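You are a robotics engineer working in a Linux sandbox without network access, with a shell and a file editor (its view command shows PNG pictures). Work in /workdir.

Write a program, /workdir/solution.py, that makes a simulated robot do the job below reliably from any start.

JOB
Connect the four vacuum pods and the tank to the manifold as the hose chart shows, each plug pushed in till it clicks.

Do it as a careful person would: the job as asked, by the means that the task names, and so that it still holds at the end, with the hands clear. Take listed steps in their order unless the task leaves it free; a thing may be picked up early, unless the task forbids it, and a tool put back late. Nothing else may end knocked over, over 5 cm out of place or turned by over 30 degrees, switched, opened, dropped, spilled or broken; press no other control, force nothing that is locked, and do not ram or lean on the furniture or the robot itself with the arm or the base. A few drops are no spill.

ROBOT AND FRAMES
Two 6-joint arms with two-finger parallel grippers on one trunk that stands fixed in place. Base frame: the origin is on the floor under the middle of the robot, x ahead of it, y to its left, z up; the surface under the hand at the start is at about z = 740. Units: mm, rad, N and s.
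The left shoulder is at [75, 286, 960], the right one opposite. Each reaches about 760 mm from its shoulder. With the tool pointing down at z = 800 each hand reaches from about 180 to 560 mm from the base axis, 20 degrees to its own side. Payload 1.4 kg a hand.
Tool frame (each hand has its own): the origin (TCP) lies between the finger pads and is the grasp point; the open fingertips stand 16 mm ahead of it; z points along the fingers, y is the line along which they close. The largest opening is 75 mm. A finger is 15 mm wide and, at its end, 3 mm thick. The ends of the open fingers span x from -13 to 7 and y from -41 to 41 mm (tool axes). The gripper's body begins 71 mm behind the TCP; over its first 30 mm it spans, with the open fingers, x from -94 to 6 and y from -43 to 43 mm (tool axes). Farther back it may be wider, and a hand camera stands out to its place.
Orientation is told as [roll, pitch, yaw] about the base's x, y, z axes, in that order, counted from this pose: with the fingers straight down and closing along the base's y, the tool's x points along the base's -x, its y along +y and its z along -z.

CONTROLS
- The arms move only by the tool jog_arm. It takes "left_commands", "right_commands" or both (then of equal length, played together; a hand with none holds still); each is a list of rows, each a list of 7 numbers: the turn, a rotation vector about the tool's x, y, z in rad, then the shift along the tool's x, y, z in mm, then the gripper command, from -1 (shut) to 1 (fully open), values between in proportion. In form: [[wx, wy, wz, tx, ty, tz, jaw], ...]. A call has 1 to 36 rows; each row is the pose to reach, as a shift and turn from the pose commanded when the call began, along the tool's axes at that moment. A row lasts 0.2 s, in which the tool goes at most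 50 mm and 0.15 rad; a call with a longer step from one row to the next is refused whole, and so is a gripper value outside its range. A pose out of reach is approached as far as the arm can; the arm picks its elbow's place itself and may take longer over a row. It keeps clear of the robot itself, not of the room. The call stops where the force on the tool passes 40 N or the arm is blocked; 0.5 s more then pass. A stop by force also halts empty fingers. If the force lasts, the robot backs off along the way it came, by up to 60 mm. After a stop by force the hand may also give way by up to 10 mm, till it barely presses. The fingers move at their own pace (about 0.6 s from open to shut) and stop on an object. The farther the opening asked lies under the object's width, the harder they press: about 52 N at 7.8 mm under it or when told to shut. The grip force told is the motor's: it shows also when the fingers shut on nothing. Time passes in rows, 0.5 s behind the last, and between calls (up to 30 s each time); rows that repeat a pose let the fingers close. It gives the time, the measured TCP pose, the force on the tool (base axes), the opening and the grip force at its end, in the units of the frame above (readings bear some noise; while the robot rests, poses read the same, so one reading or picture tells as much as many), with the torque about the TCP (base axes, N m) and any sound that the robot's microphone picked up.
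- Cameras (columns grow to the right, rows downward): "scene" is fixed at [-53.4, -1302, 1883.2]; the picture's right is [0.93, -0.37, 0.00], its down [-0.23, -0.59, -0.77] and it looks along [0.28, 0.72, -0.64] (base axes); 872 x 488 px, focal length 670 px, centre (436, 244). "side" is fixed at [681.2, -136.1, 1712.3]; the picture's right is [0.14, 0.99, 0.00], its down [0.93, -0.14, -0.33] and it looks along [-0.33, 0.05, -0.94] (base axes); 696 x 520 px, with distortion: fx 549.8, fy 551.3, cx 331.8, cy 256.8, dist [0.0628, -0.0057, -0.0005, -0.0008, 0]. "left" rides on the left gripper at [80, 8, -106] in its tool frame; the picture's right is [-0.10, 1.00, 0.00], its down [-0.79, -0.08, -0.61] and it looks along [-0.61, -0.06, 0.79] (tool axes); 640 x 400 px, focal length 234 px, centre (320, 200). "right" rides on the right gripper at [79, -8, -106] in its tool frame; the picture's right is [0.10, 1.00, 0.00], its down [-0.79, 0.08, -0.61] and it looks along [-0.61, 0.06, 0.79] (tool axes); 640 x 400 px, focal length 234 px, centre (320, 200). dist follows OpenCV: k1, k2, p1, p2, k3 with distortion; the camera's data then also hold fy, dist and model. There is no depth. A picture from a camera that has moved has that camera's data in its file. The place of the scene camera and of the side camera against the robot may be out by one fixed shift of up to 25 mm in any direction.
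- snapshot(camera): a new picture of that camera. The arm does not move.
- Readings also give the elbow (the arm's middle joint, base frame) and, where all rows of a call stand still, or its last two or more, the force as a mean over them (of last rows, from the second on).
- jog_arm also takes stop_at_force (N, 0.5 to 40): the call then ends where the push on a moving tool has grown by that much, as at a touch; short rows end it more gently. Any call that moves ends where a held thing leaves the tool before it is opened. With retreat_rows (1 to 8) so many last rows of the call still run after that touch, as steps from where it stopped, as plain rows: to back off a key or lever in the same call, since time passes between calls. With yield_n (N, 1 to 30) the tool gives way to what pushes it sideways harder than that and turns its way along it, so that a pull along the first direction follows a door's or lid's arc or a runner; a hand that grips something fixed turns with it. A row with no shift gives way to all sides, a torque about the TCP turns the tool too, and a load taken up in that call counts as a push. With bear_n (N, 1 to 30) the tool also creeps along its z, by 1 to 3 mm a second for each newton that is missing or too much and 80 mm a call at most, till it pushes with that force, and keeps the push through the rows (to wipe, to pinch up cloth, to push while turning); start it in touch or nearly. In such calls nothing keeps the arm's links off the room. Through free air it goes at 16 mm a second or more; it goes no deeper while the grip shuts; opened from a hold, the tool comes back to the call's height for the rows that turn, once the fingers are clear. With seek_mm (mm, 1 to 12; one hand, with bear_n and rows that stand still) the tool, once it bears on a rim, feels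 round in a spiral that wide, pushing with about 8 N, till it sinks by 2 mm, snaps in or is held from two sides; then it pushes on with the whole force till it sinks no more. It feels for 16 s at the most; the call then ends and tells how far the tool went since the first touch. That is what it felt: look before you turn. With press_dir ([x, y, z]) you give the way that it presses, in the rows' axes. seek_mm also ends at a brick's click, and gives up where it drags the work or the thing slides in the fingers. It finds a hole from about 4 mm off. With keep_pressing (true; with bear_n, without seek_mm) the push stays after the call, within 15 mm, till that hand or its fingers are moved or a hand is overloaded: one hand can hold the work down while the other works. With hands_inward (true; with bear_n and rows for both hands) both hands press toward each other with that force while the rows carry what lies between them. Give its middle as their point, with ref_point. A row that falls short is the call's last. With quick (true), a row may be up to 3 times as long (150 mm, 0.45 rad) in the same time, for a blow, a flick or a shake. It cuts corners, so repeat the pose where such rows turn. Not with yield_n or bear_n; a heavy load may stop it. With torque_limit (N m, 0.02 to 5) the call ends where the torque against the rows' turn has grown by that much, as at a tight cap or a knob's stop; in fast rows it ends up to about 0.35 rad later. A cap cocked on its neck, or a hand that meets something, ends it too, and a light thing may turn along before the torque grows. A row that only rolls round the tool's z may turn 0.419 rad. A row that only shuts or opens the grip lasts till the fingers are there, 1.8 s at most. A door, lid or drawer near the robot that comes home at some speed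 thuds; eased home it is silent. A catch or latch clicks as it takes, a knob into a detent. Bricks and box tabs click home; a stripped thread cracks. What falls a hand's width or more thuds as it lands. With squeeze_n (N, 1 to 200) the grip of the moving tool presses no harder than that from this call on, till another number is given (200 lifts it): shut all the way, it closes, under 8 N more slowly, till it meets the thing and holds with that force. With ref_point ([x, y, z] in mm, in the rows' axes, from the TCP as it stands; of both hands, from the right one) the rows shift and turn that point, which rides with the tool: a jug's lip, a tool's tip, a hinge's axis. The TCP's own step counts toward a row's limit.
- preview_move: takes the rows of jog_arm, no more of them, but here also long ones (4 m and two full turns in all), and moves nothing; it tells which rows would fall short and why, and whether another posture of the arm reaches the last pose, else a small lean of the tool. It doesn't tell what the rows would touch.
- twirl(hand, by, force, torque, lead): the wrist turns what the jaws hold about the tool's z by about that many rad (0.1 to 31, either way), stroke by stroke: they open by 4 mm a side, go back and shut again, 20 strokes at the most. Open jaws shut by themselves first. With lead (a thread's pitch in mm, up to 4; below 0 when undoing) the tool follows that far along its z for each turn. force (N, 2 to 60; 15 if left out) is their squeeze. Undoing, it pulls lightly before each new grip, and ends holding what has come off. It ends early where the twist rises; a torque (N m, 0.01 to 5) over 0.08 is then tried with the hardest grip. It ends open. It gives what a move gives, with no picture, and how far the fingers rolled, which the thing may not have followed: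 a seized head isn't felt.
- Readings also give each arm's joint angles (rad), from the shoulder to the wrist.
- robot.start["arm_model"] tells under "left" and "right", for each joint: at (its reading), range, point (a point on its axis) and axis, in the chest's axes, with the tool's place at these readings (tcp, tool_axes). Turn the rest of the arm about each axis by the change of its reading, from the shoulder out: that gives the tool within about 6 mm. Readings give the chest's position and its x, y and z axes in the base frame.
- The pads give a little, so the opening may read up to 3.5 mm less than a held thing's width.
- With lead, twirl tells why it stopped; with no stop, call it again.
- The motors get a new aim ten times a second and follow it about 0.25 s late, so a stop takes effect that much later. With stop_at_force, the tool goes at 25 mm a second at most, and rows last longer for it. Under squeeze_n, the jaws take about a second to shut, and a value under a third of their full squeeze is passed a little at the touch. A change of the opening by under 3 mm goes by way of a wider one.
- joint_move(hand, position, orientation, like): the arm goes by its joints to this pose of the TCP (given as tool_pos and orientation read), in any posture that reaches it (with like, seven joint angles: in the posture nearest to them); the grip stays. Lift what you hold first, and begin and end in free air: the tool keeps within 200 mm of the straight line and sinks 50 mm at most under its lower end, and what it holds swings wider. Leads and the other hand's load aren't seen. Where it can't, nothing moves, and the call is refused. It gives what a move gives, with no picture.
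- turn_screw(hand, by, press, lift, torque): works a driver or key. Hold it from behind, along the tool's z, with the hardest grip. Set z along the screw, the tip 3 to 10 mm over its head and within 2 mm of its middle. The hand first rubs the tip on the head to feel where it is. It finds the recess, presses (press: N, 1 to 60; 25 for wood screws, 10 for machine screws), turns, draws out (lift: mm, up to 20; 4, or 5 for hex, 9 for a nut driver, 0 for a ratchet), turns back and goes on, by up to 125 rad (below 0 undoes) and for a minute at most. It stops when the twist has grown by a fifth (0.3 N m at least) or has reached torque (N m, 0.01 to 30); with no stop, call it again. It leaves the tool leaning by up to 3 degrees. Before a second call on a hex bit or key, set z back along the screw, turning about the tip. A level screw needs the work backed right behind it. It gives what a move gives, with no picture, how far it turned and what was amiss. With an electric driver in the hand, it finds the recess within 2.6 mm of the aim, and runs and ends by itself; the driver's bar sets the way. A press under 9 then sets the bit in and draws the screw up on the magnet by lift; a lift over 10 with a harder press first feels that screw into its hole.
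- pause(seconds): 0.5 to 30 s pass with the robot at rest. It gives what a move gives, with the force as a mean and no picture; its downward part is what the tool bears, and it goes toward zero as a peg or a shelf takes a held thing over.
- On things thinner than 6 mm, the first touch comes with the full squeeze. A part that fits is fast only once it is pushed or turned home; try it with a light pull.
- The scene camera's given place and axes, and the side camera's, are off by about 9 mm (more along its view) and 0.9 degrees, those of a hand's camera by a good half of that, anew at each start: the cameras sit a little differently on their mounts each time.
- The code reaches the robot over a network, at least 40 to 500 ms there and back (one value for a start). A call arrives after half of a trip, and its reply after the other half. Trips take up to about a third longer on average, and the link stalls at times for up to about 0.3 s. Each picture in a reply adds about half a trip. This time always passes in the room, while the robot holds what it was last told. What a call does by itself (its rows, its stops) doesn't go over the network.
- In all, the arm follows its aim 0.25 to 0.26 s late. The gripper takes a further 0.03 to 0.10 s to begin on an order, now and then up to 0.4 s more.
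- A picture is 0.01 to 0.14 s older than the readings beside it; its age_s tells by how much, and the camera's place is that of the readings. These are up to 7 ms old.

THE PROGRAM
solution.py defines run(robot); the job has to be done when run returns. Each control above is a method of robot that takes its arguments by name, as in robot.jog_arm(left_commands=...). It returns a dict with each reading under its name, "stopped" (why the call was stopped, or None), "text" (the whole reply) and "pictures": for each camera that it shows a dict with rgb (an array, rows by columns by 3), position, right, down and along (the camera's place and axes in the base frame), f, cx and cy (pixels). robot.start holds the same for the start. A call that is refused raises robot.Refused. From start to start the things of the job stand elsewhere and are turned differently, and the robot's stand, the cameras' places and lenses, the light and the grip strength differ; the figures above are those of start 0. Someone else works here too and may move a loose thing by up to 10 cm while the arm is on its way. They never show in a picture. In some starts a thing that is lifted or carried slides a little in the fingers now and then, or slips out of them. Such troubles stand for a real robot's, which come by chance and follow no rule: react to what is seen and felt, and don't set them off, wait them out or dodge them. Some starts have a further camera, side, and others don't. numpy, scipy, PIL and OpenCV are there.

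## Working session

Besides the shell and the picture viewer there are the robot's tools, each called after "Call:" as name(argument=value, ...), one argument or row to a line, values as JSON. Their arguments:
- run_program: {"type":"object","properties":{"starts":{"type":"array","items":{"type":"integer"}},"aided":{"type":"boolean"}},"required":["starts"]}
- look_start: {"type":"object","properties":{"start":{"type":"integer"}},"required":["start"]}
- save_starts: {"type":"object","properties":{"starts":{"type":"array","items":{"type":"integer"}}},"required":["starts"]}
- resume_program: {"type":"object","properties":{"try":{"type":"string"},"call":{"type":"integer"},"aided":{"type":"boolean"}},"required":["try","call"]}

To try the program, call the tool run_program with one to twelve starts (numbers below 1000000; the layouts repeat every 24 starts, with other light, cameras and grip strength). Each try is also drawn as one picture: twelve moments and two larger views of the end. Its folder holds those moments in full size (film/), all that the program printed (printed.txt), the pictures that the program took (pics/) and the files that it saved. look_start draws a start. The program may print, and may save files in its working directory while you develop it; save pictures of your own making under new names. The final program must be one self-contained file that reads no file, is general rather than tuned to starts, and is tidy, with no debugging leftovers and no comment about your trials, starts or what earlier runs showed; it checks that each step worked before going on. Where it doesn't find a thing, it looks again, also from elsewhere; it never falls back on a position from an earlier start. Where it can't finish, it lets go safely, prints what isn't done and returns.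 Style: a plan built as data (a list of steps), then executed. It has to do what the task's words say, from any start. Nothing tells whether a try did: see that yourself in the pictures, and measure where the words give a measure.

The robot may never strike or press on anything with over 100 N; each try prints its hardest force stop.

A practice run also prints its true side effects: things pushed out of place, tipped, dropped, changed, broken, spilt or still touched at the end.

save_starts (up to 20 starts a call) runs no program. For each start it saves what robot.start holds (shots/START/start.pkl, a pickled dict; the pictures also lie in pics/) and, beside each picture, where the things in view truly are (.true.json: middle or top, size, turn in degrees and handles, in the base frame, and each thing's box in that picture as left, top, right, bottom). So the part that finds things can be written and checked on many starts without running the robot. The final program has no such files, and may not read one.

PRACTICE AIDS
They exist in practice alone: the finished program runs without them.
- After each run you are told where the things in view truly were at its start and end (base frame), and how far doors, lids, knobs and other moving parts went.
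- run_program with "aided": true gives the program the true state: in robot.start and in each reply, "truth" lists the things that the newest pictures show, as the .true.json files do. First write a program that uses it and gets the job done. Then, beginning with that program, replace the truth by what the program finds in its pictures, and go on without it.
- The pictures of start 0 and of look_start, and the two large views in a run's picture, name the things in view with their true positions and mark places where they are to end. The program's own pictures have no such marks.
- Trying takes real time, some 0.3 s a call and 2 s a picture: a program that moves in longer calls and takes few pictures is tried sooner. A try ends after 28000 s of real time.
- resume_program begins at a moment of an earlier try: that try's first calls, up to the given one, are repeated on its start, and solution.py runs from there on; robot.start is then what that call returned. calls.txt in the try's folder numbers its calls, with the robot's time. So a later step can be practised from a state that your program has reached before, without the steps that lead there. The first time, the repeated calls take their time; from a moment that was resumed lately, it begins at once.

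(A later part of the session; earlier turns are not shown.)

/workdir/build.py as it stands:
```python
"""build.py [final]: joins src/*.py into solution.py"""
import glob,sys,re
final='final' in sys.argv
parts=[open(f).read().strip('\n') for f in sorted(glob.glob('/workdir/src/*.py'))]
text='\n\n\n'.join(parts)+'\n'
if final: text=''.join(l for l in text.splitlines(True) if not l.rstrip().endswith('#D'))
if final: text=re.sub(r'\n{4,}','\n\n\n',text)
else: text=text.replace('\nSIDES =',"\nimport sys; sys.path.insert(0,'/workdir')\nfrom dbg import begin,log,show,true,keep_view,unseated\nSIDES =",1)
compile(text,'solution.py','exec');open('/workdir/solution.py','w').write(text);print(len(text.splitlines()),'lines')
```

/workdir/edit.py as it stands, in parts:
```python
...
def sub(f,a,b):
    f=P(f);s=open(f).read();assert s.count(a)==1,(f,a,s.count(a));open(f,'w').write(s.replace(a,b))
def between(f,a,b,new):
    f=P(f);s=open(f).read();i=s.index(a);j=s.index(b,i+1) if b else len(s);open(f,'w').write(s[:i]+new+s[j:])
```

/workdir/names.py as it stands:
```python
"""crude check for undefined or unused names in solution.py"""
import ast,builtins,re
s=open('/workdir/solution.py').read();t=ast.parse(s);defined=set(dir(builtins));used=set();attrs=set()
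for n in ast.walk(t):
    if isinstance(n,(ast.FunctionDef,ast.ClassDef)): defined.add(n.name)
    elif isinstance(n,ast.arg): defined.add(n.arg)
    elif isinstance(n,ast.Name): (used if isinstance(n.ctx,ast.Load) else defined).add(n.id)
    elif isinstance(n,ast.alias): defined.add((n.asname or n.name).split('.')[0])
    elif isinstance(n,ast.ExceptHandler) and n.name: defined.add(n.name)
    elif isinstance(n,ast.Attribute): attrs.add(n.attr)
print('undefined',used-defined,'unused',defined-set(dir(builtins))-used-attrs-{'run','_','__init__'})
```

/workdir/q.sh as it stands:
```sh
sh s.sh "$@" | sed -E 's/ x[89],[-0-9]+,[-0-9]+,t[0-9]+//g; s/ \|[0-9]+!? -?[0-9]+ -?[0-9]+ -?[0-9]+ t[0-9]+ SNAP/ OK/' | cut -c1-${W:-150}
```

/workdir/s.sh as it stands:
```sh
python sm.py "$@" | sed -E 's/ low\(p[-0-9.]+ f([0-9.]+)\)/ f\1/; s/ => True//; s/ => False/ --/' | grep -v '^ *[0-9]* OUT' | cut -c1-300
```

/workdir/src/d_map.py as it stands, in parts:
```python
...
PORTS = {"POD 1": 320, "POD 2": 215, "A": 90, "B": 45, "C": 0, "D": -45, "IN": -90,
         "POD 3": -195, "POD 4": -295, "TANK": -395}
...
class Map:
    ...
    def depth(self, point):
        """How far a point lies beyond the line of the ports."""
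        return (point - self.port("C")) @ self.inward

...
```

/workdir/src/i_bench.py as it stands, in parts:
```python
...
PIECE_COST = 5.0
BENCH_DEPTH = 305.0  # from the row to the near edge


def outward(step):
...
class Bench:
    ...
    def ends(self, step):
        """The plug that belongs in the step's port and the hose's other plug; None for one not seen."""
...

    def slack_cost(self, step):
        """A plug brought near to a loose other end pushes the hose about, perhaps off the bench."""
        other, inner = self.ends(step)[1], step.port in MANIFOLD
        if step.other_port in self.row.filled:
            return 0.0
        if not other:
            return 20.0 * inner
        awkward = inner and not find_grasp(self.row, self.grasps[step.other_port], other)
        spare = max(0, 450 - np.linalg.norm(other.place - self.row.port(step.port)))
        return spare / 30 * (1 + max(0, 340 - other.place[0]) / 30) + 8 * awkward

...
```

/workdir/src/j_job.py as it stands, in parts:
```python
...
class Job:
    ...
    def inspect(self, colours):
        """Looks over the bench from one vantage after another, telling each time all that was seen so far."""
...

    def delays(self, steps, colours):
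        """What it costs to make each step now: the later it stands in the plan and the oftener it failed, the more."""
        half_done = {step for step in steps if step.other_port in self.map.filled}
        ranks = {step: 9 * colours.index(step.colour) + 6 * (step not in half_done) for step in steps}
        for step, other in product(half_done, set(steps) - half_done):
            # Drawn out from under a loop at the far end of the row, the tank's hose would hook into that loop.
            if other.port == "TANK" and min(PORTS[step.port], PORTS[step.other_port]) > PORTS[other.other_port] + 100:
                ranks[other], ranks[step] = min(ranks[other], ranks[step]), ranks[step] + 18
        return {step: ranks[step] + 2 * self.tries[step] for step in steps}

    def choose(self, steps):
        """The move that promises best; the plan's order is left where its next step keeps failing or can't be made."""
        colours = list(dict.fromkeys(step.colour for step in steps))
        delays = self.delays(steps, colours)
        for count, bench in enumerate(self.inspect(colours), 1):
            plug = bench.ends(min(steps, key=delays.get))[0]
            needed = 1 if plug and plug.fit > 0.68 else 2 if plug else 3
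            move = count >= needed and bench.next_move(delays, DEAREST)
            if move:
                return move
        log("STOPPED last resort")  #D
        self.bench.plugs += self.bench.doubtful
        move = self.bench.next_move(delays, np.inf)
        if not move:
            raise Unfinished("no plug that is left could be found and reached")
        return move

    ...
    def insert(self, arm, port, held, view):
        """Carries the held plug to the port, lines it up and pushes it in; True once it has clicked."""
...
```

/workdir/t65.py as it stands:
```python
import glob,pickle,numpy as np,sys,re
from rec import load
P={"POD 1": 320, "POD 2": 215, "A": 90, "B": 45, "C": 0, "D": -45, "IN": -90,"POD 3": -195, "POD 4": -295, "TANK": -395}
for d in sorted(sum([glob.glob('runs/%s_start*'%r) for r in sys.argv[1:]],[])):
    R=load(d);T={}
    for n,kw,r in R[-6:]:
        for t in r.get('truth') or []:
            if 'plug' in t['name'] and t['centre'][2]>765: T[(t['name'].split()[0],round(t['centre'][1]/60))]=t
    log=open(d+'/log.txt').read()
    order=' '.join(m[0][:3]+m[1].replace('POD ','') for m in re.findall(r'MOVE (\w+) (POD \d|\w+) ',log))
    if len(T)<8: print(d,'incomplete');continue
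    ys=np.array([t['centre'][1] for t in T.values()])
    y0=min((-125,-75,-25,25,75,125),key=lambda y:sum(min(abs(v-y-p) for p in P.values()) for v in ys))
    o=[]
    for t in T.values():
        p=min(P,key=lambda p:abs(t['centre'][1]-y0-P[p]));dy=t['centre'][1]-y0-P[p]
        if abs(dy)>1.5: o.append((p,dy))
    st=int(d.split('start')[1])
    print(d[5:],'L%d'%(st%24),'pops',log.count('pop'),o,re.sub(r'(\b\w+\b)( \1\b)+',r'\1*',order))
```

Call:
run_program(
  starts=[161,185,209,233,257,149,173,197,221,245,153,157],
  aided=true,
)

```text
start 161: the program ran to its end; ended at 762 s after 436 calls; force stops 0; side effects: none; picture: runs/037_start161/film.png
truly, at the start (base frame, mm): red hose middle [378.0, -8.0, 744.0]; red hose plug middle [438.0, 246.0, 747.0], turned 122.0 degrees; red hose plug middle [319.0, -263.0, 747.0], turned 140.0 degrees; yellow hose middle [286.0, -233.0, 744.0]; yellow hose plug middle [303.0, 28.0, 747.0], turned 72.0 degrees; yellow hose plug middle [274.0, -494.0, 747.0], turned 115.0 degrees; green hose middle [412.0, -167.0, 744.0]; green hose plug middle [434.0, 94.0, 747.0], turned 118.0 degrees; green hose plug middle [391.0, -428.0, 747.0], turned 62.0 degrees; blue hose middle [366.0, -15.0, 746.0]; blue hose plug middle [346.0, 245.0, 747.0], turned 64.0 degrees; blue hose plug middle [388.0, -276.0, 747.0], turned 109.0 degrees; black hose middle [264.0, -102.0, 746.0]; black hose plug middle [251.0, 159.0, 747.0], turned 124.0 degrees; black hose plug middle [307.0, -360.0, 748.0], turned -77.0 degrees; hose chart middle [694.0, -159.0, 873.0], turned -81.0 degrees
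truly, at the end (base frame, mm): red hose middle [352.0, -100.0, 753.0]; red hose plug middle [457.0, 15.0, 772.0], turned 68.0 degrees; red hose plug middle [457.0, -270.0, 772.0], turned 149.0 degrees; yellow hose middle [336.0, 105.0, 758.0]; yellow hose plug middle [457.0, 245.0, 772.0], turned 86.0 degrees; yellow hose plug middle [456.0, -31.0, 772.0], turned -101.0 degrees; green hose middle [339.0, -222.0, 756.0]; green hose plug middle [457.0, -75.0, 772.0], turned 3.0 degrees; green hose plug middle [457.0, -370.0, 772.0], turned -92.0 degrees; blue hose middle [339.0, 9.0, 756.0]; blue hose plug middle [457.0, 140.0, 772.0], turned 68.0 degrees; blue hose plug middle [457.0, -120.0, 772.0], turned 122.0 degrees; black hose middle [341.0, -316.0, 757.0]; black hose plug middle [457.0, -165.0, 772.0], turned 70.0 degrees; black hose plug middle [457.0, -470.0, 772.0], turned 169.0 degrees

start 185: the program ran to its end; ended at 592 s after 401 calls; force stops 0; side effects: none; picture: runs/037_start185/film.png
truly, at the start (base frame, mm): red hose middle [378.0, -8.0, 744.0]; red hose plug middle [438.0, 246.0, 747.0], turned 122.0 degrees; red hose plug middle [319.0, -263.0, 747.0], turned 140.0 degrees; yellow hose middle [286.0, -233.0, 744.0]; yellow hose plug middle [303.0, 28.0, 747.0], turned 72.0 degrees; yellow hose plug middle [274.0, -494.0, 747.0], turned 115.0 degrees; green hose middle [412.0, -167.0, 744.0]; green hose plug middle [434.0, 94.0, 747.0], turned 118.0 degrees; green hose plug middle [391.0, -428.0, 747.0], turned 62.0 degrees; blue hose middle [366.0, -15.0, 746.0]; blue hose plug middle [346.0, 245.0, 747.0], turned 64.0 degrees; blue hose plug middle [388.0, -276.0, 747.0], turned 109.0 degrees; black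 hose middle [264.0, -102.0, 746.0]; black hose plug middle [251.0, 159.0, 747.0], turned 124.0 degrees; black hose plug middle [307.0, -360.0, 748.0], turned -77.0 degrees; hose chart middle [694.0, -159.0, 873.0], turned -81.0 degrees
truly, at the end (base frame, mm): red hose middle [351.0, -102.0, 753.0]; red hose plug middle [456.0, 15.0, 771.0], turned 33.0 degrees; red hose plug middle [457.0, -270.0, 772.0], turned 171.0 degrees; yellow hose middle [335.0, 108.0, 757.0]; yellow hose plug middle [457.0, 245.0, 772.0], turned -15.0 degrees; yellow hose plug middle [457.0, -30.0, 772.0], turned -125.0 degrees; green hose middle [339.0, -222.0, 756.0]; green hose plug middle [457.0, -75.0, 772.0], turned -43.0 degrees; green hose plug middle [457.0, -370.0, 772.0], turned -115.0 degrees; blue hose middle [340.0, 5.0, 756.0]; blue hose plug middle [457.0, 140.0, 772.0], turned 46.0 degrees; blue hose plug middle [457.0, -120.0, 772.0], turned 122.0 degrees; black hose middle [341.0, -317.0, 755.0]; black hose plug middle [457.0, -165.0, 772.0], turned -34.0 degrees; black hose plug middle [456.0, -470.0, 771.0], turned -146.0 degrees

start 209: the program ran to its end; ended at 601 s after 403 calls; force stops 0; side effects: none; picture: runs/037_start209/film.png
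truly, at the start (base frame, mm): red hose middle [378.0, -8.0, 744.0]; red hose plug middle [438.0, 246.0, 747.0], turned 122.0 degrees; red hose plug middle [319.0, -263.0, 747.0], turned 140.0 degrees; yellow hose middle [286.0, -233.0, 744.0]; yellow hose plug middle [303.0, 28.0, 747.0], turned 72.0 degrees; yellow hose plug middle [274.0, -494.0, 747.0], turned 115.0 degrees; green hose middle [412.0, -167.0, 744.0]; green hose plug middle [434.0, 94.0, 747.0], turned 118.0 degrees; green hose plug middle [391.0, -428.0, 747.0], turned 62.0 degrees; blue hose middle [366.0, -15.0, 746.0]; blue hose plug middle [346.0, 245.0, 747.0], turned 64.0 degrees; blue hose plug middle [388.0, -276.0, 747.0], turned 109.0 degrees; black hose middle [264.0, -102.0, 746.0]; black hose plug middle [251.0, 159.0, 747.0], turned 124.0 degrees; black hose plug middle [307.0, -360.0, 748.0], turned -77.0 degrees; hose chart middle [694.0, -159.0, 873.0], turned -81.0 degrees
truly, at the end (base frame, mm): red hose middle [353.0, -100.0, 754.0]; red hose plug middle [456.0, 15.0, 771.0], turned 19.0 degrees; red hose plug middle [457.0, -270.0, 772.0], turned 99.0 degrees; yellow hose middle [335.0, 108.0, 757.0]; yellow hose plug middle [457.0, 245.0, 772.0], turned 73.0 degrees; yellow hose plug middle [456.0, -30.0, 771.0], turned -130.0 degrees; green hose middle [339.0, -222.0, 756.0]; green hose plug middle [457.0, -75.0, 772.0], turned -7.0 degrees; green hose plug middle [457.0, -370.0, 772.0], turned -95.0 degrees; blue hose middle [338.0, 8.0, 755.0]; blue hose plug middle [457.0, 140.0, 772.0], turned 77.0 degrees; blue hose plug middle [457.0, -120.0, 772.0], turned 132.0 degrees; black hose middle [341.0, -316.0, 757.0]; black hose plug middle [457.0, -165.0, 772.0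], turned 87.0 degrees; black hose plug middle [457.0, -470.0, 772.0], turned -94.0 degrees

start 233: the program ran to its end; ended at 664 s after 420 calls; force stops 1, the hardest at 40 N; side effects: none; picture: runs/037_start233/film.png
truly, at the start (base frame, mm): red hose middle [378.0, -8.0, 744.0]; red hose plug middle [438.0, 246.0, 747.0], turned 122.0 degrees; red hose plug middle [319.0, -263.0, 747.0], turned 140.0 degrees; yellow hose middle [286.0, -233.0, 744.0]; yellow hose plug middle [303.0, 28.0, 747.0], turned 72.0 degrees; yellow hose plug middle [274.0, -494.0, 747.0], turned 115.0 degrees; green hose middle [412.0, -167.0, 744.0]; green hose plug middle [434.0, 94.0, 747.0], turned 118.0 degrees; green hose plug middle [391.0, -428.0, 747.0], turned 62.0 degrees; blue hose middle [366.0, -15.0, 746.0]; blue hose plug middle [346.0, 245.0, 747.0], turned 64.0 degrees; blue hose plug middle [388.0, -276.0, 747.0], turned 109.0 degrees; black hose middle [264.0, -102.0, 746.0]; black hose plug middle [251.0, 159.0, 747.0], turned 124.0 degrees; black hose plug middle [307.0, -360.0, 748.0], turned -77.0 degrees; hose chart middle [694.0, -159.0, 873.0], turned -81.0 degrees
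truly, at the end (base frame, mm): red hose middle [349.0, -104.0, 753.0]; red hose plug middle [456.0, 15.0, 771.0], turned 49.0 degrees; red hose plug middle [457.0, -270.0, 772.0], turned -102.0 degrees; yellow hose middle [335.0, 107.0, 758.0]; yellow hose plug middle [457.0, 245.0, 772.0], turned 80.0 degrees; yellow hose plug middle [457.0, -30.0, 772.0], turned -111.0 degrees; green hose middle [339.0, -221.0, 756.0]; green hose plug middle [457.0, -75.0, 772.0], turned 81.0 degrees; green hose plug middle [457.0, -370.0, 772.0], turned -128.0 degrees; blue hose middle [339.0, 1.0, 756.0]; blue hose plug middle [457.0, 140.0, 772.0], turned 65.0 degrees; blue hose plug middle [457.0, -120.0, 771.0], turned 154.0 degrees; black hose middle [341.0, -317.0, 757.0]; black hose plug middle [457.0, -165.0, 772.0], turned 24.0 degrees; black hose plug middle [457.0, -470.0, 772.0], turned -97.0 degrees

start 257: the program ran to its end; ended at 606 s after 403 calls; force stops 1, the hardest at 40 N; side effects: none; picture: runs/037_start257/film.png
truly, at the start (base frame, mm): red hose middle [378.0, -8.0, 744.0]; red hose plug middle [438.0, 246.0, 747.0], turned 122.0 degrees; red hose plug middle [319.0, -263.0, 747.0], turned 140.0 degrees; yellow hose middle [286.0, -233.0, 744.0]; yellow hose plug middle [303.0, 28.0, 747.0], turned 72.0 degrees; yellow hose plug middle [274.0, -494.0, 747.0], turned 115.0 degrees; green hose middle [412.0, -167.0, 744.0]; green hose plug middle [434.0, 94.0, 747.0], turned 118.0 degrees; green hose plug middle [391.0, -428.0, 747.0], turned 62.0 degrees; blue hose middle [366.0, -15.0, 746.0]; blue hose plug middle [346.0, 245.0, 747.0], turned 64.0 degrees; blue hose plug middle [388.0, -276.0, 747.0], turned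 109.0 degrees; black hose middle [264.0, -102.0, 746.0]; black hose plug middle [251.0, 159.0, 747.0], turned 124.0 degrees; black hose plug middle [307.0, -360.0, 748.0], turned -77.0 degrees; hose chart middle [694.0, -159.0, 873.0], turned -81.0 degrees
truly, at the end (base frame, mm): red hose middle [350.0, -105.0, 753.0]; red hose plug middle [457.0, 15.0, 772.0], turned 38.0 degrees; red hose plug middle [456.0, -270.0, 771.0], turned 164.0 degrees; yellow hose middle [335.0, 107.0, 758.0]; yellow hose plug middle [457.0, 245.0, 772.0], turned 77.0 degrees; yellow hose plug middle [457.0, -30.0, 772.0], turned -113.0 degrees; green hose middle [339.0, -222.0, 756.0]; green hose plug middle [457.0, -75.0, 772.0], turned 79.0 degrees; green hose plug middle [457.0, -370.0, 772.0], turned -105.0 degrees; blue hose middle [340.0, 2.0, 756.0]; blue hose plug middle [457.0, 140.0, 772.0], turned 82.0 degrees; blue hose plug middle [457.0, -120.0, 772.0], turned 114.0 degrees; black hose middle [340.0, -318.0, 756.0]; black hose plug middle [457.0, -165.0, 772.0], turned -90.0 degrees; black hose plug middle [456.0, -469.0, 771.0], turned 153.0 degrees

start 149: the program ran to its end; ended at 960 s after 667 calls; force stops 2, the hardest at 40 N; side effects: none; picture: runs/037_start149/film.png
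truly, at the start (base frame, mm): red hose middle [396.0, -44.0, 747.0]; red hose plug middle [379.0, 216.0, 749.0], turned -169.0 degrees; red hose plug middle [384.0, -305.0, 748.0], turned -8.0 degrees; yellow hose middle [440.0, -181.0, 745.0]; yellow hose plug middle [493.0, 75.0, 748.0], turned -103.0 degrees; yellow hose plug middle [383.0, -437.0, 747.0], turned 73.0 degrees; green hose middle [475.0, -49.0, 744.0]; green hose plug middle [478.0, 213.0, 747.0], turned 99.0 degrees; green hose plug middle [472.0, -311.0, 747.0], turned 64.0 degrees; blue hose middle [405.0, 99.0, 744.0]; blue hose plug middle [382.0, 359.0, 747.0], turned 76.0 degrees; blue hose plug middle [427.0, -162.0, 747.0], turned 98.0 degrees; black hose middle [383.0, 113.0, 746.0]; black hose plug middle [432.0, 370.0, 747.0], turned -60.0 degrees; black hose plug middle [340.0, -145.0, 747.0], turned 148.0 degrees
truly, at the end (base frame, mm): red hose middle [394.0, -33.0, 755.0]; red hose plug middle [506.0, 115.0, 771.0], turned 90.0 degrees; red hose plug middle [507.0, -170.0, 771.0], turned 90.0 degrees; yellow hose middle [406.0, 177.0, 763.0]; yellow hose plug middle [506.0, 345.0, 772.0], turned 90.0 degrees; yellow hose plug middle [507.0, 70.0, 772.0], turned 91.0 degrees; green hose middle [412.0, -102.0, 757.0]; green hose plug middle [506.0, 26.0, 771.0], turned 39.0 degrees; green hose plug middle [507.0, -270.0, 771.0], turned 137.0 degrees; blue hose middle [408.0, 79.0, 757.0]; blue hose plug middle [506.0, 240.0, 772.0], turned 84.0 degrees; blue hose plug middle [506.0, -21.0, 772.0], turned -95.0 degrees; black hose middle [392.0, -217.0, 755.0]; black hose plug middle [507.0, -65.0, 772.0], turned 151.0 degrees; black hose plug middle [507.0, -370.0, 772.0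], turned -145.0 degrees

start 173: the program ran to its end; ended at 1509 s after 950 calls; force stops 0; side effects: none; picture: runs/037_start173/film.png
truly, at the start (base frame, mm): red hose middle [396.0, -44.0, 747.0]; red hose plug middle [379.0, 216.0, 749.0], turned -169.0 degrees; red hose plug middle [384.0, -305.0, 748.0], turned -8.0 degrees; yellow hose middle [440.0, -181.0, 745.0]; yellow hose plug middle [493.0, 75.0, 748.0], turned -103.0 degrees; yellow hose plug middle [383.0, -437.0, 747.0], turned 73.0 degrees; green hose middle [475.0, -49.0, 744.0]; green hose plug middle [478.0, 213.0, 747.0], turned 99.0 degrees; green hose plug middle [472.0, -311.0, 747.0], turned 64.0 degrees; blue hose middle [405.0, 99.0, 744.0]; blue hose plug middle [382.0, 359.0, 747.0], turned 76.0 degrees; blue hose plug middle [427.0, -162.0, 747.0], turned 98.0 degrees; black hose middle [383.0, 113.0, 746.0]; black hose plug middle [432.0, 370.0, 747.0], turned -60.0 degrees; black hose plug middle [340.0, -145.0, 747.0], turned 148.0 degrees
truly, at the end (base frame, mm): red hose middle [334.0, -45.0, 757.0]; red hose plug middle [507.0, -169.0, 772.0], turned 110.0 degrees; red hose plug middle [157.0, 18.0, 660.0], turned 35.0 degrees; yellow hose middle [422.0, 184.0, 758.0]; yellow hose plug middle [506.0, 345.0, 772.0], turned 89.0 degrees; yellow hose plug middle [507.0, 70.0, 772.0], turned 90.0 degrees; green hose middle [402.0, -116.0, 765.0]; green hose plug middle [506.0, 26.0, 773.0], turned 166.0 degrees; green hose plug middle [506.0, -269.0, 772.0], turned 119.0 degrees; blue hose middle [391.0, 84.0, 755.0]; blue hose plug middle [506.0, 239.0, 771.0], turned 64.0 degrees; blue hose plug middle [505.0, -22.0, 772.0], turned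 120.0 degrees; black hose middle [401.0, -184.0, 757.0]; black hose plug middle [437.0, -24.0, 752.0], turned 145.0 degrees; black hose plug middle [506.0, -368.0, 772.0], turned 134.0 degrees

start 197: the program ran to its end; ended at 927 s after 545 calls; force stops 1, the hardest at 40 N; side effects: none; picture: runs/037_start197/film.png
truly, at the start (base frame, mm): red hose middle [396.0, -44.0, 747.0]; red hose plug middle [379.0, 216.0, 749.0], turned -169.0 degrees; red hose plug middle [384.0, -305.0, 748.0], turned -8.0 degrees; yellow hose middle [440.0, -181.0, 745.0]; yellow hose plug middle [493.0, 75.0, 748.0], turned -103.0 degrees; yellow hose plug middle [383.0, -437.0, 747.0], turned 73.0 degrees; green hose middle [475.0, -49.0, 744.0]; green hose plug middle [478.0, 213.0, 747.0], turned 99.0 degrees; green hose plug middle [472.0, -311.0, 747.0], turned 64.0 degrees; blue hose middle [405.0, 99.0, 744.0]; blue hose plug middle [382.0, 359.0, 747.0], turned 76.0 degrees; blue hose plug middle [427.0, -162.0, 747.0], turned 98.0 degrees; black hose middle [383.0, 113.0, 746.0]; black hose plug middle [432.0, 370.0, 747.0], turned -60.0 degrees; black hose plug middle [340.0, -145.0, 747.0], turned 148.0 degrees
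truly, at the end (base frame, mm): red hose middle [388.0, -27.0, 759.0]; red hose plug middle [507.0, 115.0, 772.0], turned 90.0 degrees; red hose plug middle [507.0, -170.0, 772.0], turned 90.0 degrees; yellow hose middle [397.0, 179.0, 756.0]; yellow hose plug middle [506.0, 345.0, 771.0], turned 179.0 degrees; yellow hose plug middle [506.0, 69.0, 772.0], turned 90.0 degrees; green hose middle [404.0, -90.0, 757.0]; green hose plug middle [506.0, 27.0, 770.0], turned 4.0 degrees; green hose plug middle [506.0, -269.0, 772.0], turned 114.0 degrees; blue hose middle [393.0, 141.0, 757.0]; blue hose plug middle [507.0, 240.0, 772.0], turned 61.0 degrees; blue hose plug middle [506.0, -19.0, 772.0], turned -117.0 degrees; black hose middle [391.0, -215.0, 755.0]; black hose plug middle [507.0, -65.0, 771.0], turned 31.0 degrees; black hose plug middle [507.0, -370.0, 772.0], turned -101.0 degrees

start 221: the program ran to its end; ended at 597 s after 414 calls; force stops 0; side effects: none; picture: runs/037_start221/film.png
truly, at the start (base frame, mm): red hose middle [396.0, -44.0, 747.0]; red hose plug middle [379.0, 216.0, 749.0], turned -169.0 degrees; red hose plug middle [384.0, -305.0, 748.0], turned -8.0 degrees; yellow hose middle [440.0, -182.0, 745.0]; yellow hose plug middle [493.0, 75.0, 748.0], turned -103.0 degrees; yellow hose plug middle [383.0, -437.0, 747.0], turned 73.0 degrees; green hose middle [475.0, -49.0, 744.0]; green hose plug middle [478.0, 212.0, 747.0], turned 99.0 degrees; green hose plug middle [472.0, -311.0, 747.0], turned 64.0 degrees; blue hose middle [405.0, 99.0, 744.0]; blue hose plug middle [382.0, 359.0, 747.0], turned 76.0 degrees; blue hose plug middle [426.0, -162.0, 747.0], turned 98.0 degrees; black hose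 middle [383.0, 113.0, 746.0]; black hose plug middle [432.0, 370.0, 747.0], turned -60.0 degrees; black hose plug middle [340.0, -145.0, 747.0], turned 148.0 degrees
truly, at the end (base frame, mm): red hose middle [388.0, -27.0, 758.0]; red hose plug middle [507.0, 115.0, 772.0], turned 90.0 degrees; red hose plug middle [507.0, -170.0, 772.0], turned 90.0 degrees; yellow hose middle [442.0, 145.0, 762.0]; yellow hose plug middle [506.0, 343.0, 772.0], turned 95.0 degrees; yellow hose plug middle [506.0, 67.0, 772.0], turned 99.0 degrees; green hose middle [391.0, -115.0, 753.0]; green hose plug middle [506.0, 25.0, 771.0], turned 42.0 degrees; green hose plug middle [506.0, -269.0, 772.0], turned 105.0 degrees; blue hose middle [390.0, 111.0, 754.0]; blue hose plug middle [507.0, 240.0, 772.0], turned 4.0 degrees; blue hose plug middle [506.0, -20.0, 771.0], turned -146.0 degrees; black hose middle [439.0, -171.0, 759.0]; black hose plug middle [506.0, -62.0, 773.0], turned 93.0 degrees; black hose plug middle [507.0, -369.0, 772.0], turned -97.0 degrees

start 245: the program ran to its end; ended at 734 s after 488 calls; force stops 0; side effects: none; picture: runs/037_start245/film.png
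truly, at the start (base frame, mm): red hose middle [396.0, -44.0, 747.0]; red hose plug middle [379.0, 216.0, 749.0], turned -169.0 degrees; red hose plug middle [384.0, -305.0, 748.0], turned -8.0 degrees; yellow hose middle [440.0, -181.0, 745.0]; yellow hose plug middle [493.0, 75.0, 748.0], turned -103.0 degrees; yellow hose plug middle [383.0, -437.0, 747.0], turned 73.0 degrees; green hose middle [475.0, -49.0, 744.0]; green hose plug middle [478.0, 213.0, 747.0], turned 99.0 degrees; green hose plug middle [472.0, -311.0, 747.0], turned 64.0 degrees; blue hose middle [405.0, 99.0, 744.0]; blue hose plug middle [382.0, 359.0, 747.0], turned 76.0 degrees; blue hose plug middle [427.0, -162.0, 747.0], turned 98.0 degrees; black hose middle [383.0, 113.0, 746.0]; black hose plug middle [432.0, 370.0, 747.0], turned -60.0 degrees; black hose plug middle [340.0, -145.0, 747.0], turned 148.0 degrees
truly, at the end (base frame, mm): red hose middle [394.0, -34.0, 762.0]; red hose plug middle [506.0, 115.0, 771.0], turned 90.0 degrees; red hose plug middle [507.0, -170.0, 772.0], turned 90.0 degrees; yellow hose middle [393.0, 186.0, 758.0]; yellow hose plug middle [506.0, 345.0, 772.0], turned 91.0 degrees; yellow hose plug middle [506.0, 69.0, 772.0], turned 95.0 degrees; green hose middle [407.0, -94.0, 756.0]; green hose plug middle [506.0, 27.0, 772.0], turned 73.0 degrees; green hose plug middle [507.0, -270.0, 772.0], turned -132.0 degrees; blue hose middle [392.0, 116.0, 753.0]; blue hose plug middle [507.0, 240.0, 772.0], turned 41.0 degrees; blue hose plug middle [507.0, -20.0, 771.0], turned -160.0 degrees; black hose middle [416.0, -188.0, 762.0]; black hose plug middle [507.0, -65.0, 772.0], turned -79.0 degrees; black hose plug middle [507.0, -370.0, 772.0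], turned -101.0 degrees

start 153: the program ran to its end; ended at 969 s after 612 calls; force stops 0; side effects: none; picture: runs/037_start153/film.png
truly, at the start (base frame, mm): red hose middle [363.0, -112.0, 744.0]; red hose plug middle [367.0, 148.0, 747.0], turned -177.0 degrees; red hose plug middle [343.0, -373.0, 747.0], turned 111.0 degrees; yellow hose middle [367.0, -81.0, 746.0]; yellow hose plug middle [288.0, 168.0, 747.0], turned 65.0 degrees; yellow hose plug middle [424.0, -336.0, 747.0], turned 104.0 degrees; green hose middle [477.0, -57.0, 744.0]; green hose plug middle [470.0, 205.0, 747.0], turned 132.0 degrees; green hose plug middle [485.0, -319.0, 747.0], turned 62.0 degrees; blue hose middle [420.0, 88.0, 744.0]; blue hose plug middle [427.0, 350.0, 747.0], turned 83.0 degrees; blue hose plug middle [419.0, -174.0, 747.0], turned 109.0 degrees; black hose middle [342.0, 71.0, 746.0]; black hose plug middle [368.0, 331.0, 747.0], turned 112.0 degrees; black hose plug middle [314.0, -189.0, 747.0], turned 73.0 degrees
truly, at the end (base frame, mm): red hose middle [387.0, -77.0, 756.0]; red hose plug middle [506.0, 65.0, 771.0], turned -13.0 degrees; red hose plug middle [507.0, -220.0, 771.0], turned -148.0 degrees; yellow hose middle [385.0, 155.0, 756.0]; yellow hose plug middle [506.0, 295.0, 772.0], turned 39.0 degrees; yellow hose plug middle [506.0, 19.0, 772.0], turned -97.0 degrees; green hose middle [389.0, -169.0, 754.0]; green hose plug middle [507.0, -25.0, 771.0], turned -7.0 degrees; green hose plug middle [507.0, -319.0, 772.0], turned -140.0 degrees; blue hose middle [385.0, 62.0, 753.0]; blue hose plug middle [507.0, 190.0, 772.0], turned 83.0 degrees; blue hose plug middle [507.0, -70.0, 771.0], turned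 -129.0 degrees; black hose middle [400.0, -255.0, 761.0]; black hose plug middle [507.0, -115.0, 772.0], turned 77.0 degrees; black hose plug middle [507.0, -420.0, 772.0], turned -103.0 degrees

start 157: the program ran to its end; ended at 545 s after 381 calls; force stops 1, the hardest at 40 N; side effects: none; picture: runs/037_start157/film.png
truly, at the start (base frame, mm): red hose middle [369.0, -202.0, 744.0]; red hose plug middle [376.0, 60.0, 747.0], turned 71.0 degrees; red hose plug middle [357.0, -463.0, 747.0], turned 66.0 degrees; yellow hose middle [295.0, -142.0, 746.0]; yellow hose plug middle [341.0, 115.0, 748.0], turned -105.0 degrees; yellow hose plug middle [285.0, -402.0, 747.0], turned 116.0 degrees; green hose middle [436.0, -41.0, 744.0]; green hose plug middle [383.0, 214.0, 747.0], turned 96.0 degrees; green hose plug middle [476.0, -299.0, 747.0], turned 67.0 degrees; blue hose middle [432.0, -84.0, 746.0]; blue hose plug middle [436.0, 178.0, 747.0], turned -163.0 degrees; blue hose plug middle [420.0, -345.0, 747.0], turned 83.0 degrees; black hose middle [291.0, -66.0, 745.0]; black hose plug middle [262.0, 191.0, 747.0], turned 96.0 degrees; black hose plug middle [256.0, -321.0, 748.0], turned -110.0 degrees
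truly, at the end (base frame, mm): red hose middle [387.0, -128.0, 757.0]; red hose plug middle [507.0, 15.0, 772.0], turned 38.0 degrees; red hose plug middle [507.0, -270.0, 772.0], turned -100.0 degrees; yellow hose middle [385.0, 108.0, 756.0]; yellow hose plug middle [506.0, 245.0, 771.0], turned -36.0 degrees; yellow hose plug middle [507.0, -30.0, 772.0], turned -117.0 degrees; green hose middle [389.0, -221.0, 755.0]; green hose plug middle [507.0, -75.0, 772.0], turned -87.0 degrees; green hose plug middle [507.0, -370.0, 772.0], turned 166.0 degrees; blue hose middle [383.0, 10.0, 753.0]; blue hose plug middle [507.0, 140.0, 772.0], turned 18.0 degrees; blue hose plug middle [506.0, -119.0, 772.0], turned 101.0 degrees; black hose middle [391.0, -316.0, 757.0]; black hose plug middle [507.0, -165.0, 772.0], turned 44.0 degrees; black hose plug middle [506.0, -470.0, 771.0], turned -145.0 degrees
```

```bash
cd /workdir; cp -r src old/src_037; python t65.py 037 | cut -c1-260; for r in 037_start173 037_start221 037_start149; do sh q.sh $r | cut -c1-110 | tr '\n' ';' | sed 's/ f[01]\.[0-9]*//g; s/ g1[0-9.]*//g; s/ off[-0-9.]*//g'; echo; echo; done
```

```text
037_start149 L5 pops 0 [] gre4 greC yel1 blaTANK* yelB blu2 bluD blaIN bluD blaIN* redA red3 blaIN*
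037_start153 L9 pops 2 [] gre4 greC bluD blu2 red3 redA yel1* blaTANK* yelB blaIN yelB blaTANK yelB* blaIN yelB
037_start157 L13 pops 0 [] gre4 greC redA blu2 bluD red3 yel1 blaTANK yelB blaIN
037_start161 L17 pops 0 [] gre4 greC red3 redA blu2 bluD blaTANK blaIN yel1* yelB blaIN
037_start173 L5 pops 3 [('D', -2.0), ('TANK', 2.0)] gre4 greC yel1* blaTANK* yelB blu2 bluD blaIN* yel1 blaIN yel1 yelB blaIN yelB* blaIN yelB blaIN yelB* red3 redA* blaIN greC* blaIN* redA blaIN* redA*
037_start185 L17 pops 0 [] gre4 greC red3 redA blu2 bluD yel1* blaTANK yelB blaIN
037_start197 L5 pops 0 [('C', 2.0)] gre4 greC yel1* blaTANK* blu2 bluD blaTANK* yelB blaIN* red3 redA blaIN
037_start209 L17 pops 0 [] gre4 greC red3 redA blu2 bluD blaTANK blaIN yel1* yelB
037_start221 L5 pops 0 [('POD 1', -2.0), ('B', -3.0), ('IN', 3.0)] gre4 greC yel1* blaTANK* yelB blu2 bluD blaIN red3 redA
037_start233 L17 pops 0 [] gre4 greC red3 redA blu2 bluD* blaTANK blaIN yel1* yelB
037_start245 L5 pops 0 [('C', 2.0)] gre4 greC yel1 blu2 bluD* yel1* blaTANK* yelB blaIN red3 redA
037_start257 L17 pops 0 [] gre4 greC red3 redA blu2 bluD yel1* blaTANK yelB blaIN
== 037_start173;24@43 green POD 4 R OK;52@87 green C L OK;80@129 yellow POD 1 L g26.5 low(p-3.0) BRUSH g25.7 MISS low(p-1.5) BRUSH g25.7 MISS --;123@186 yellow POD 1 L MISS OK;148@223 black TANK R LAY g0.00 --;162@244 black TANK R LAY --;179@270 black TANK R OK;204@306 yellow B L OK;232@348 blue POD 2 L OK;260@389 blue D L OK;288@430 black IN R MISS POP, MISS MISS --;320@474 black IN R high:None --;331@490 yellow POD 1 L SNARED low(p2.3) BRUSH g0.00 --;365@537 black IN R --;374@558 yellow POD 1 L OK;402@602 yellow B L LAY high:None --;413@622 black IN R high:None --;424@642 yellow B R Piece LAY g8.00 --;441@668 yellow B R --;457@700 black IN R --;473@727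 yellow B L Piece LAY high:None --;487@751 black IN R high:None --;501@772 yellow B L Piece LAY g3.60 --;520@805 yellow B L OK;545@840 red POD 3 R OK;576@886 red A R Piece LAY g0.00 STOPr MISS --;596@915 red A R Piece LAY g4.80 --;618@948 red A L Piece LAY g4.00 --;640@980 black IN R Piece LAY g5.80 POP MISS --;671@1026 green C R --;687@1058 green C R Piece LAY high:None --;698@1075 green C R high:None --;711@1103 green C R Piece LAY g4.60 --;730@1135 green C L --;742@1160 green C L --;757@1189 green C R Piece LAY g4.60 --;779@1226 green C R Piece LAY g4.20 --;798@1258 green C R OK;829@1303 black IN L Piece LAY high:None --;843@1324 black IN R high:None --;857@1348 red A L Piece LAY high:None --;871@1370 black IN R Piece LAY g8.10 MISS --;891@1407 black IN R Piece LAY g4.50 MISS --;910@1443 red A L high:None --;921@1459 red A L --;934@1481 red A R Piece LAY g3.20 --;job.execute(job.make_plan());~~~~~~~~~~~^^^^^^^^^^^^^^^^^; 950 1508 END ['A', 'IN'] 46 OUT red z660;

== 037_start221;24@36 green POD 4 R OK;52@77 green C L OK;80@115 yellow POD 1 R LAY --;97@143 yellow POD 1 L OK;122@176 black TANK R LAY --;139@202 black TANK R OK;164@236 yellow B L OK;192@275 blue POD 2 L OK;220@312 blue D L RE-1.3 OK;249@349 black IN R MISS OK;274@383 red POD 3 R OK;299@418 red A L OK; [P1 14 8] [P2 14 9] [A 14 9] [B 14 7] [C 13 8] [D 13 8] [IN 14 8] [P3 13 8] [P4 14 8] [TANK 13 8] 414 597 END;

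== 037_start149;24@38 green POD 4 R OK;52@79 green C L OK;80@119 yellow POD 1 L RE-2.5 |99 -3 2 1 t90 x3,0,0,t91 x6,0,0,t91 SNAP;111@164 black TANK R LAY --;128@190 black TANK R OK;153@224 yellow B L OK;181@264 blue POD 2 L OK;209@302 blue D L g21.7 low(p2.1) BRUSH SNARED low(p2.7) BRUSH g22.1 --;257@359 black IN R high:None --;268@376 blue D L g23.2 low(p2.2) BRUSH STOPF g24.4 low(p2.6) BRUSH RE0.05 OK;331@452 black IN R SNARED low(p0.8) BRUSH g0.00 MISS --;365@497 black IN R high:None --;373@514 red A L RE-6.6 OK;402@557 red POD 3 R OK;427@595 black IN R Piece LAY g8.90 --;441@618 black IN R Piece LAY g4.40 --;463@651 black IN R Piece LAY g4.60 MISS --;482@678 black IN L high:None --;495@698 black IN R Piece LAY MISS --;514@724 black IN R Piece LAY g3.60 MISS MISS --;536@754 black IN R Piece LAY g4.50 MISS --;552@776 black IN R |567! 0 0 -1 t86 STOPF SNAP; [P1 13 8] [P2 14 8] [A 14 7] [B 14 8] [C 14 8] [D 14 8] [IN 13 9] [P3 14 8] [P4 13 8] [TANK 13 9] 667 960 END;
```

```bash
cd /workdir && python tv.py 037/173:80,148,179,204,232,288,320 037/221:122,164,249,274 037/149:153,257 037/197:0400 037/245:0300 2>&1 | tail -3; sh q.sh 037_start153 | cut -c1-110 | tr '\n' ';' | sed 's/ f[01]\.[0-9]*//g; s/ g1[0-9.]*//g; s/ off[-0-9.]*//g'
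```

```text
== 037_start153;24@41 green POD 4 R OK;52@87 green C R OK;80@130 blue D L OK;108@174 blue POD 2 L OK;133@211 red POD 3 R OK;158@250 red A R OK;183@289 yellow POD 1 L LAY --;203@320 yellow POD 1 L OK;228@357 black TANK R LAY g0.10 --;242@380 black TANK R LAY g0.00 --;256@405 black TANK R Piece LAY g4.40 --;272@432 black TANK R OK;300@472 yellow B L SNARED low(p-0.5) BRUSH g0.20 --;337@522 black IN R RE0.22 OK;369@569 yellow B L RE6.95 MISS POP, MISS MISS --;402@615 black TANK R OK;427@653 yellow B L SNARED low(p0.7) BRUSH g0.00 MISS --;458@698 yellow B L g0.20 MISS --;472@723 black IN R OK;497@762 yellow B L OK; [P1 13 8] [P2 13 8] [B 13 9] [D 14 8] [A 13 8] [C 13 8] [IN 13 9] [P3 14 8] [P4 14 9] [TANK 13 9] 612 968 END;
```

View /workdir/v/a.png

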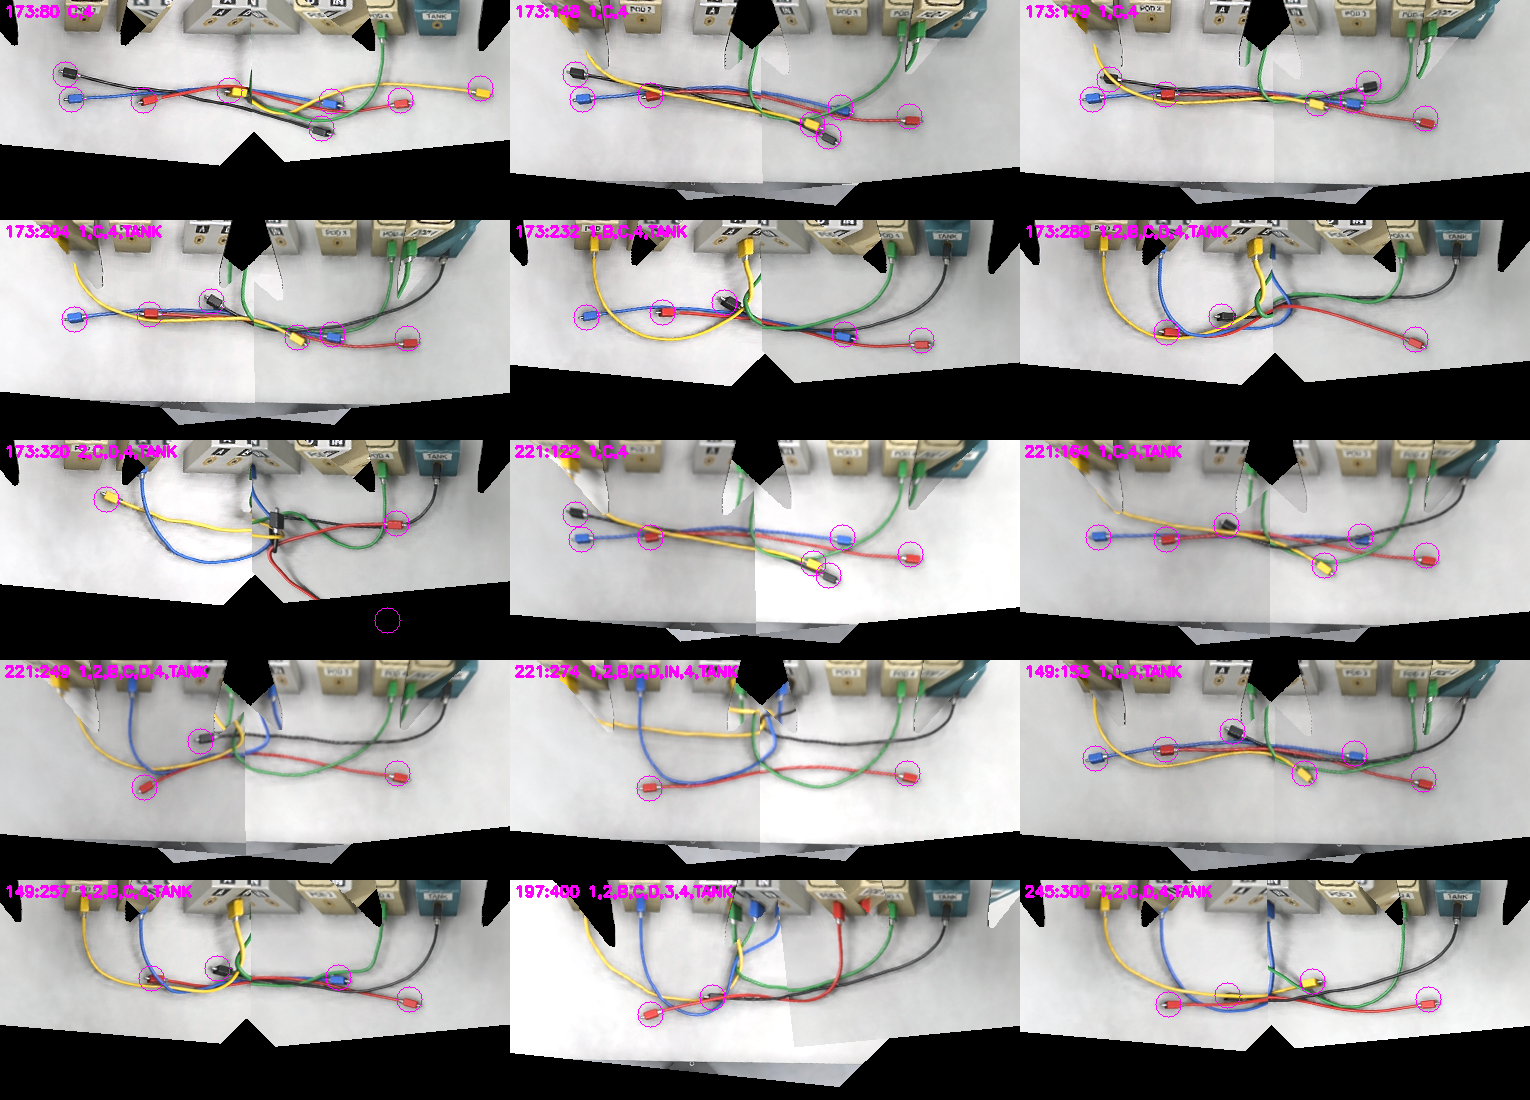

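```bash
cd /workdir && cat > /tmp/e.py <<'E'
import sys; sys.path.insert(0,'/workdir')
from edit import *
between('j_job','    def delays(self, steps, colours):','            plug = bench.ends(min(steps','''    def delays(self, steps, colours):
        """What it costs to make each step now: the later it stands in the plan and the oftener it failed, the more."""
        ranks = {step: 9 * colours.index(step.colour) + 6 * (step.other_port not in self.map.filled) for step in steps}
        for step, other in permutations(steps, 2):
            if self.bench.traps(step, other):
                ranks[other], ranks[step] = min(ranks[other], ranks[step]), ranks[step] + 24
        return {step: ranks[step] + 2 * self.tries[step] for step in steps}

    def choose(self, steps):
        """The move that promises best; the plan's order is left where its next step keeps failing or can't be made."""
        colours = list(dict.fromkeys(step.colour for step in steps))
        for count, bench in enumerate(self.inspect(colours), 1):
            delays = self.delays(steps, colours)
''')
sub('i_bench','''    def slack_cost(self, step):''','''    def traps(self, step, other):
        """Whether the step would close a loop over the end of another step's hose, whose ports lie far off.

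        Taken there from under the loop, that hose would hook into it and pull its plugs out.
        """
        gap = min(abs(PORTS[one] - PORTS[two]) for one, two in product(step[1:], other[1:]))
        if step.other_port not in self.row.filled or gap < 120:
            return False
        if other.other_port not in self.row.filled:
            return other.port == "TANK"
        own, plug = self.ends(step)[0], self.ends(other)[0]
        return bool(own and plug) and self.row.depth(plug.place) > max(self.row.depth(own.place), -LOOP_DEPTH)

    def slack_cost(self, step):''')
sub('i_bench','''BENCH_DEPTH = 305.0  # from the row to the near edge
''','''BENCH_DEPTH = 305.0  # from the row to the near edge
LOOP_DEPTH = 205.0  # from the row to the edge of what a connected hose covers
''')
E
cat edit.py; python /tmp/e.py && python build.py && python names.py; sed -n '/def delays/,/taking and carrying/p' src/j_job.py; cat t9.py
python - <<'E'
from itertools import product,combinations
P={"POD 1": 320, "POD 2": 215, "A": 90, "B": 45, "C": 0, "D": -45, "IN": -90,"POD 3": -195, "POD 4": -295, "TANK": -395}
H=[("POD 1","B"),("POD 2","D"),("A","POD 3"),("C","POD 4"),("IN","TANK")]
for a,b in combinations(H,2): print(a,b,min(abs(P[x]-P[y]) for x,y in product(a,b)))
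E
```

```text
def P(f): return f if '.' in f else f'/workdir/src/{f}.py'
def sub(f,a,b):
    f=P(f);s=open(f).read();assert s.count(a)==1,(f,a,s.count(a));open(f,'w').write(s.replace(a,b))
def between(f,a,b,new):
    f=P(f);s=open(f).read();i=s.index(a);j=s.index(b,i+1) if b else len(s);open(f,'w').write(s[:i]+new+s[j:])
1838 lines
undefined set() unused set()
    def delays(self, steps, colours):
        """What it costs to make each step now: the later it stands in the plan and the oftener it failed, the more."""
        ranks = {step: 9 * colours.index(step.colour) + 6 * (step.other_port not in self.map.filled) for step in steps}
        for step, other in permutations(steps, 2):
            if self.bench.traps(step, other):
                ranks[other], ranks[step] = min(ranks[other], ranks[step]), ranks[step] + 24
        return {step: ranks[step] + 2 * self.tries[step] for step in steps}

    def choose(self, steps):
        """The move that promises best; the plan's order is left where its next step keeps failing or can't be made."""
        colours = list(dict.fromkeys(step.colour for step in steps))
        for count, bench in enumerate(self.inspect(colours), 1):
            delays = self.delays(steps, colours)
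            plug = bench.ends(min(steps, key=delays.get))[0]
            needed = 1 if plug and plug.fit > 0.68 else 2 if plug else 3
            move = count >= needed and bench.next_move(delays, DEAREST)
            if move:
                return move
        log("STOPPED last resort")  #D
        self.bench.plugs += self.bench.doubtful
        move = self.bench.next_move(delays, np.inf)
        if not move:
            raise Unfinished("no plug that is left could be found and reached")
        return move

    # ------------------------------------------------------------ taking and carrying
"""t9.py run:n ... planner on recorded vantage views"""
from off import *
import pickle
st=pickle.load(open('shots/0/start.pkl','rb'));arms=[Arm(st,s) for s in SIDES]
CH={'green':('POD 4','C'),'blue':('POD 2','D'),'red':('POD 3','A'),'black':('TANK','IN'),'yellow':('POD 1','B')}
plan=[Step(c,a,b) for c,(p,q) in CH.items() for a,b in((p,q),(q,p))]
for a in sys.argv[1:]:
  r,ns=a.split(':');V=views(r.replace('/','_start'))
  for n in map(int,ns.split(',')):
    ms=[max(m for m in V if m<=n+1 and V[m]['gap']>70)]
    while max([m for m in V if m<ms[-1]])>=ms[-1]-2 and V[max([m for m in V if m<ms[-1]])]['gap']>70 and len(ms)<6: ms.append(max([m for m in V if m<ms[-1]]))
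    vs=[mkview(V[m]) for m in ms if V[m]['tool_axes'][0,2]<.3];m=vs[0].map;t=time.time()
    G={p:plugging_grasps(arms,m,p) for p in PORTS};b=Bench(m,G,arms,[])
    for v in vs: b.add(v,{s.colour for s in plan if s.port not in m.filled})
    print(r,n,len(vs),'views %.1fs'%(time.time()-t))
    for s in [s for s in plan if s.port not in m.filled and(s.port not in MANIFOLD or s.other_port in m.filled)]:
        t=time.time();e=b.ends(s)[0];a=e and b.plugging(s,99);c=b.best_move(s,45)
        print('  ',s.colour,s.port,e and '(%d %d %d f%.2f)'%(*e.place[:2],np.degrees(e.yaw),e.fit),a and '%.1f%s'%(a.cost,a.grasps[0].arm.side[0]),'|',c and('direct' if c.by is None else '%.1f %s (%d %d) %s t%.1f%s by %d %d %d'%(c.cost,c.action+type(c.thing).__name__,*c.thing.place[:2],c.grasps[0].arm.side[0],c.grasps[0].tilt,'b'*getattr(c.grasps[0],'backward',0)+' '+str(c.grasps[0][2:]),*c.by[:2],np.degrees(c.by[3]))),'%.1fs'%(time.time()-t))
('POD 1', 'B') ('POD 2', 'D') 90
('POD 1', 'B') ('A', 'POD 3') 45
('POD 1', 'B') ('C', 'POD 4') 45
('POD 1', 'B') ('IN', 'TANK') 135
('POD 2', 'D') ('A', 'POD 3') 125
('POD 2', 'D') ('C', 'POD 4') 45
('POD 2', 'D') ('IN', 'TANK') 45
('A', 'POD 3') ('C', 'POD 4') 90
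('A', 'POD 3') ('IN', 'TANK') 105
('C', 'POD 4') ('IN', 'TANK') 90
```

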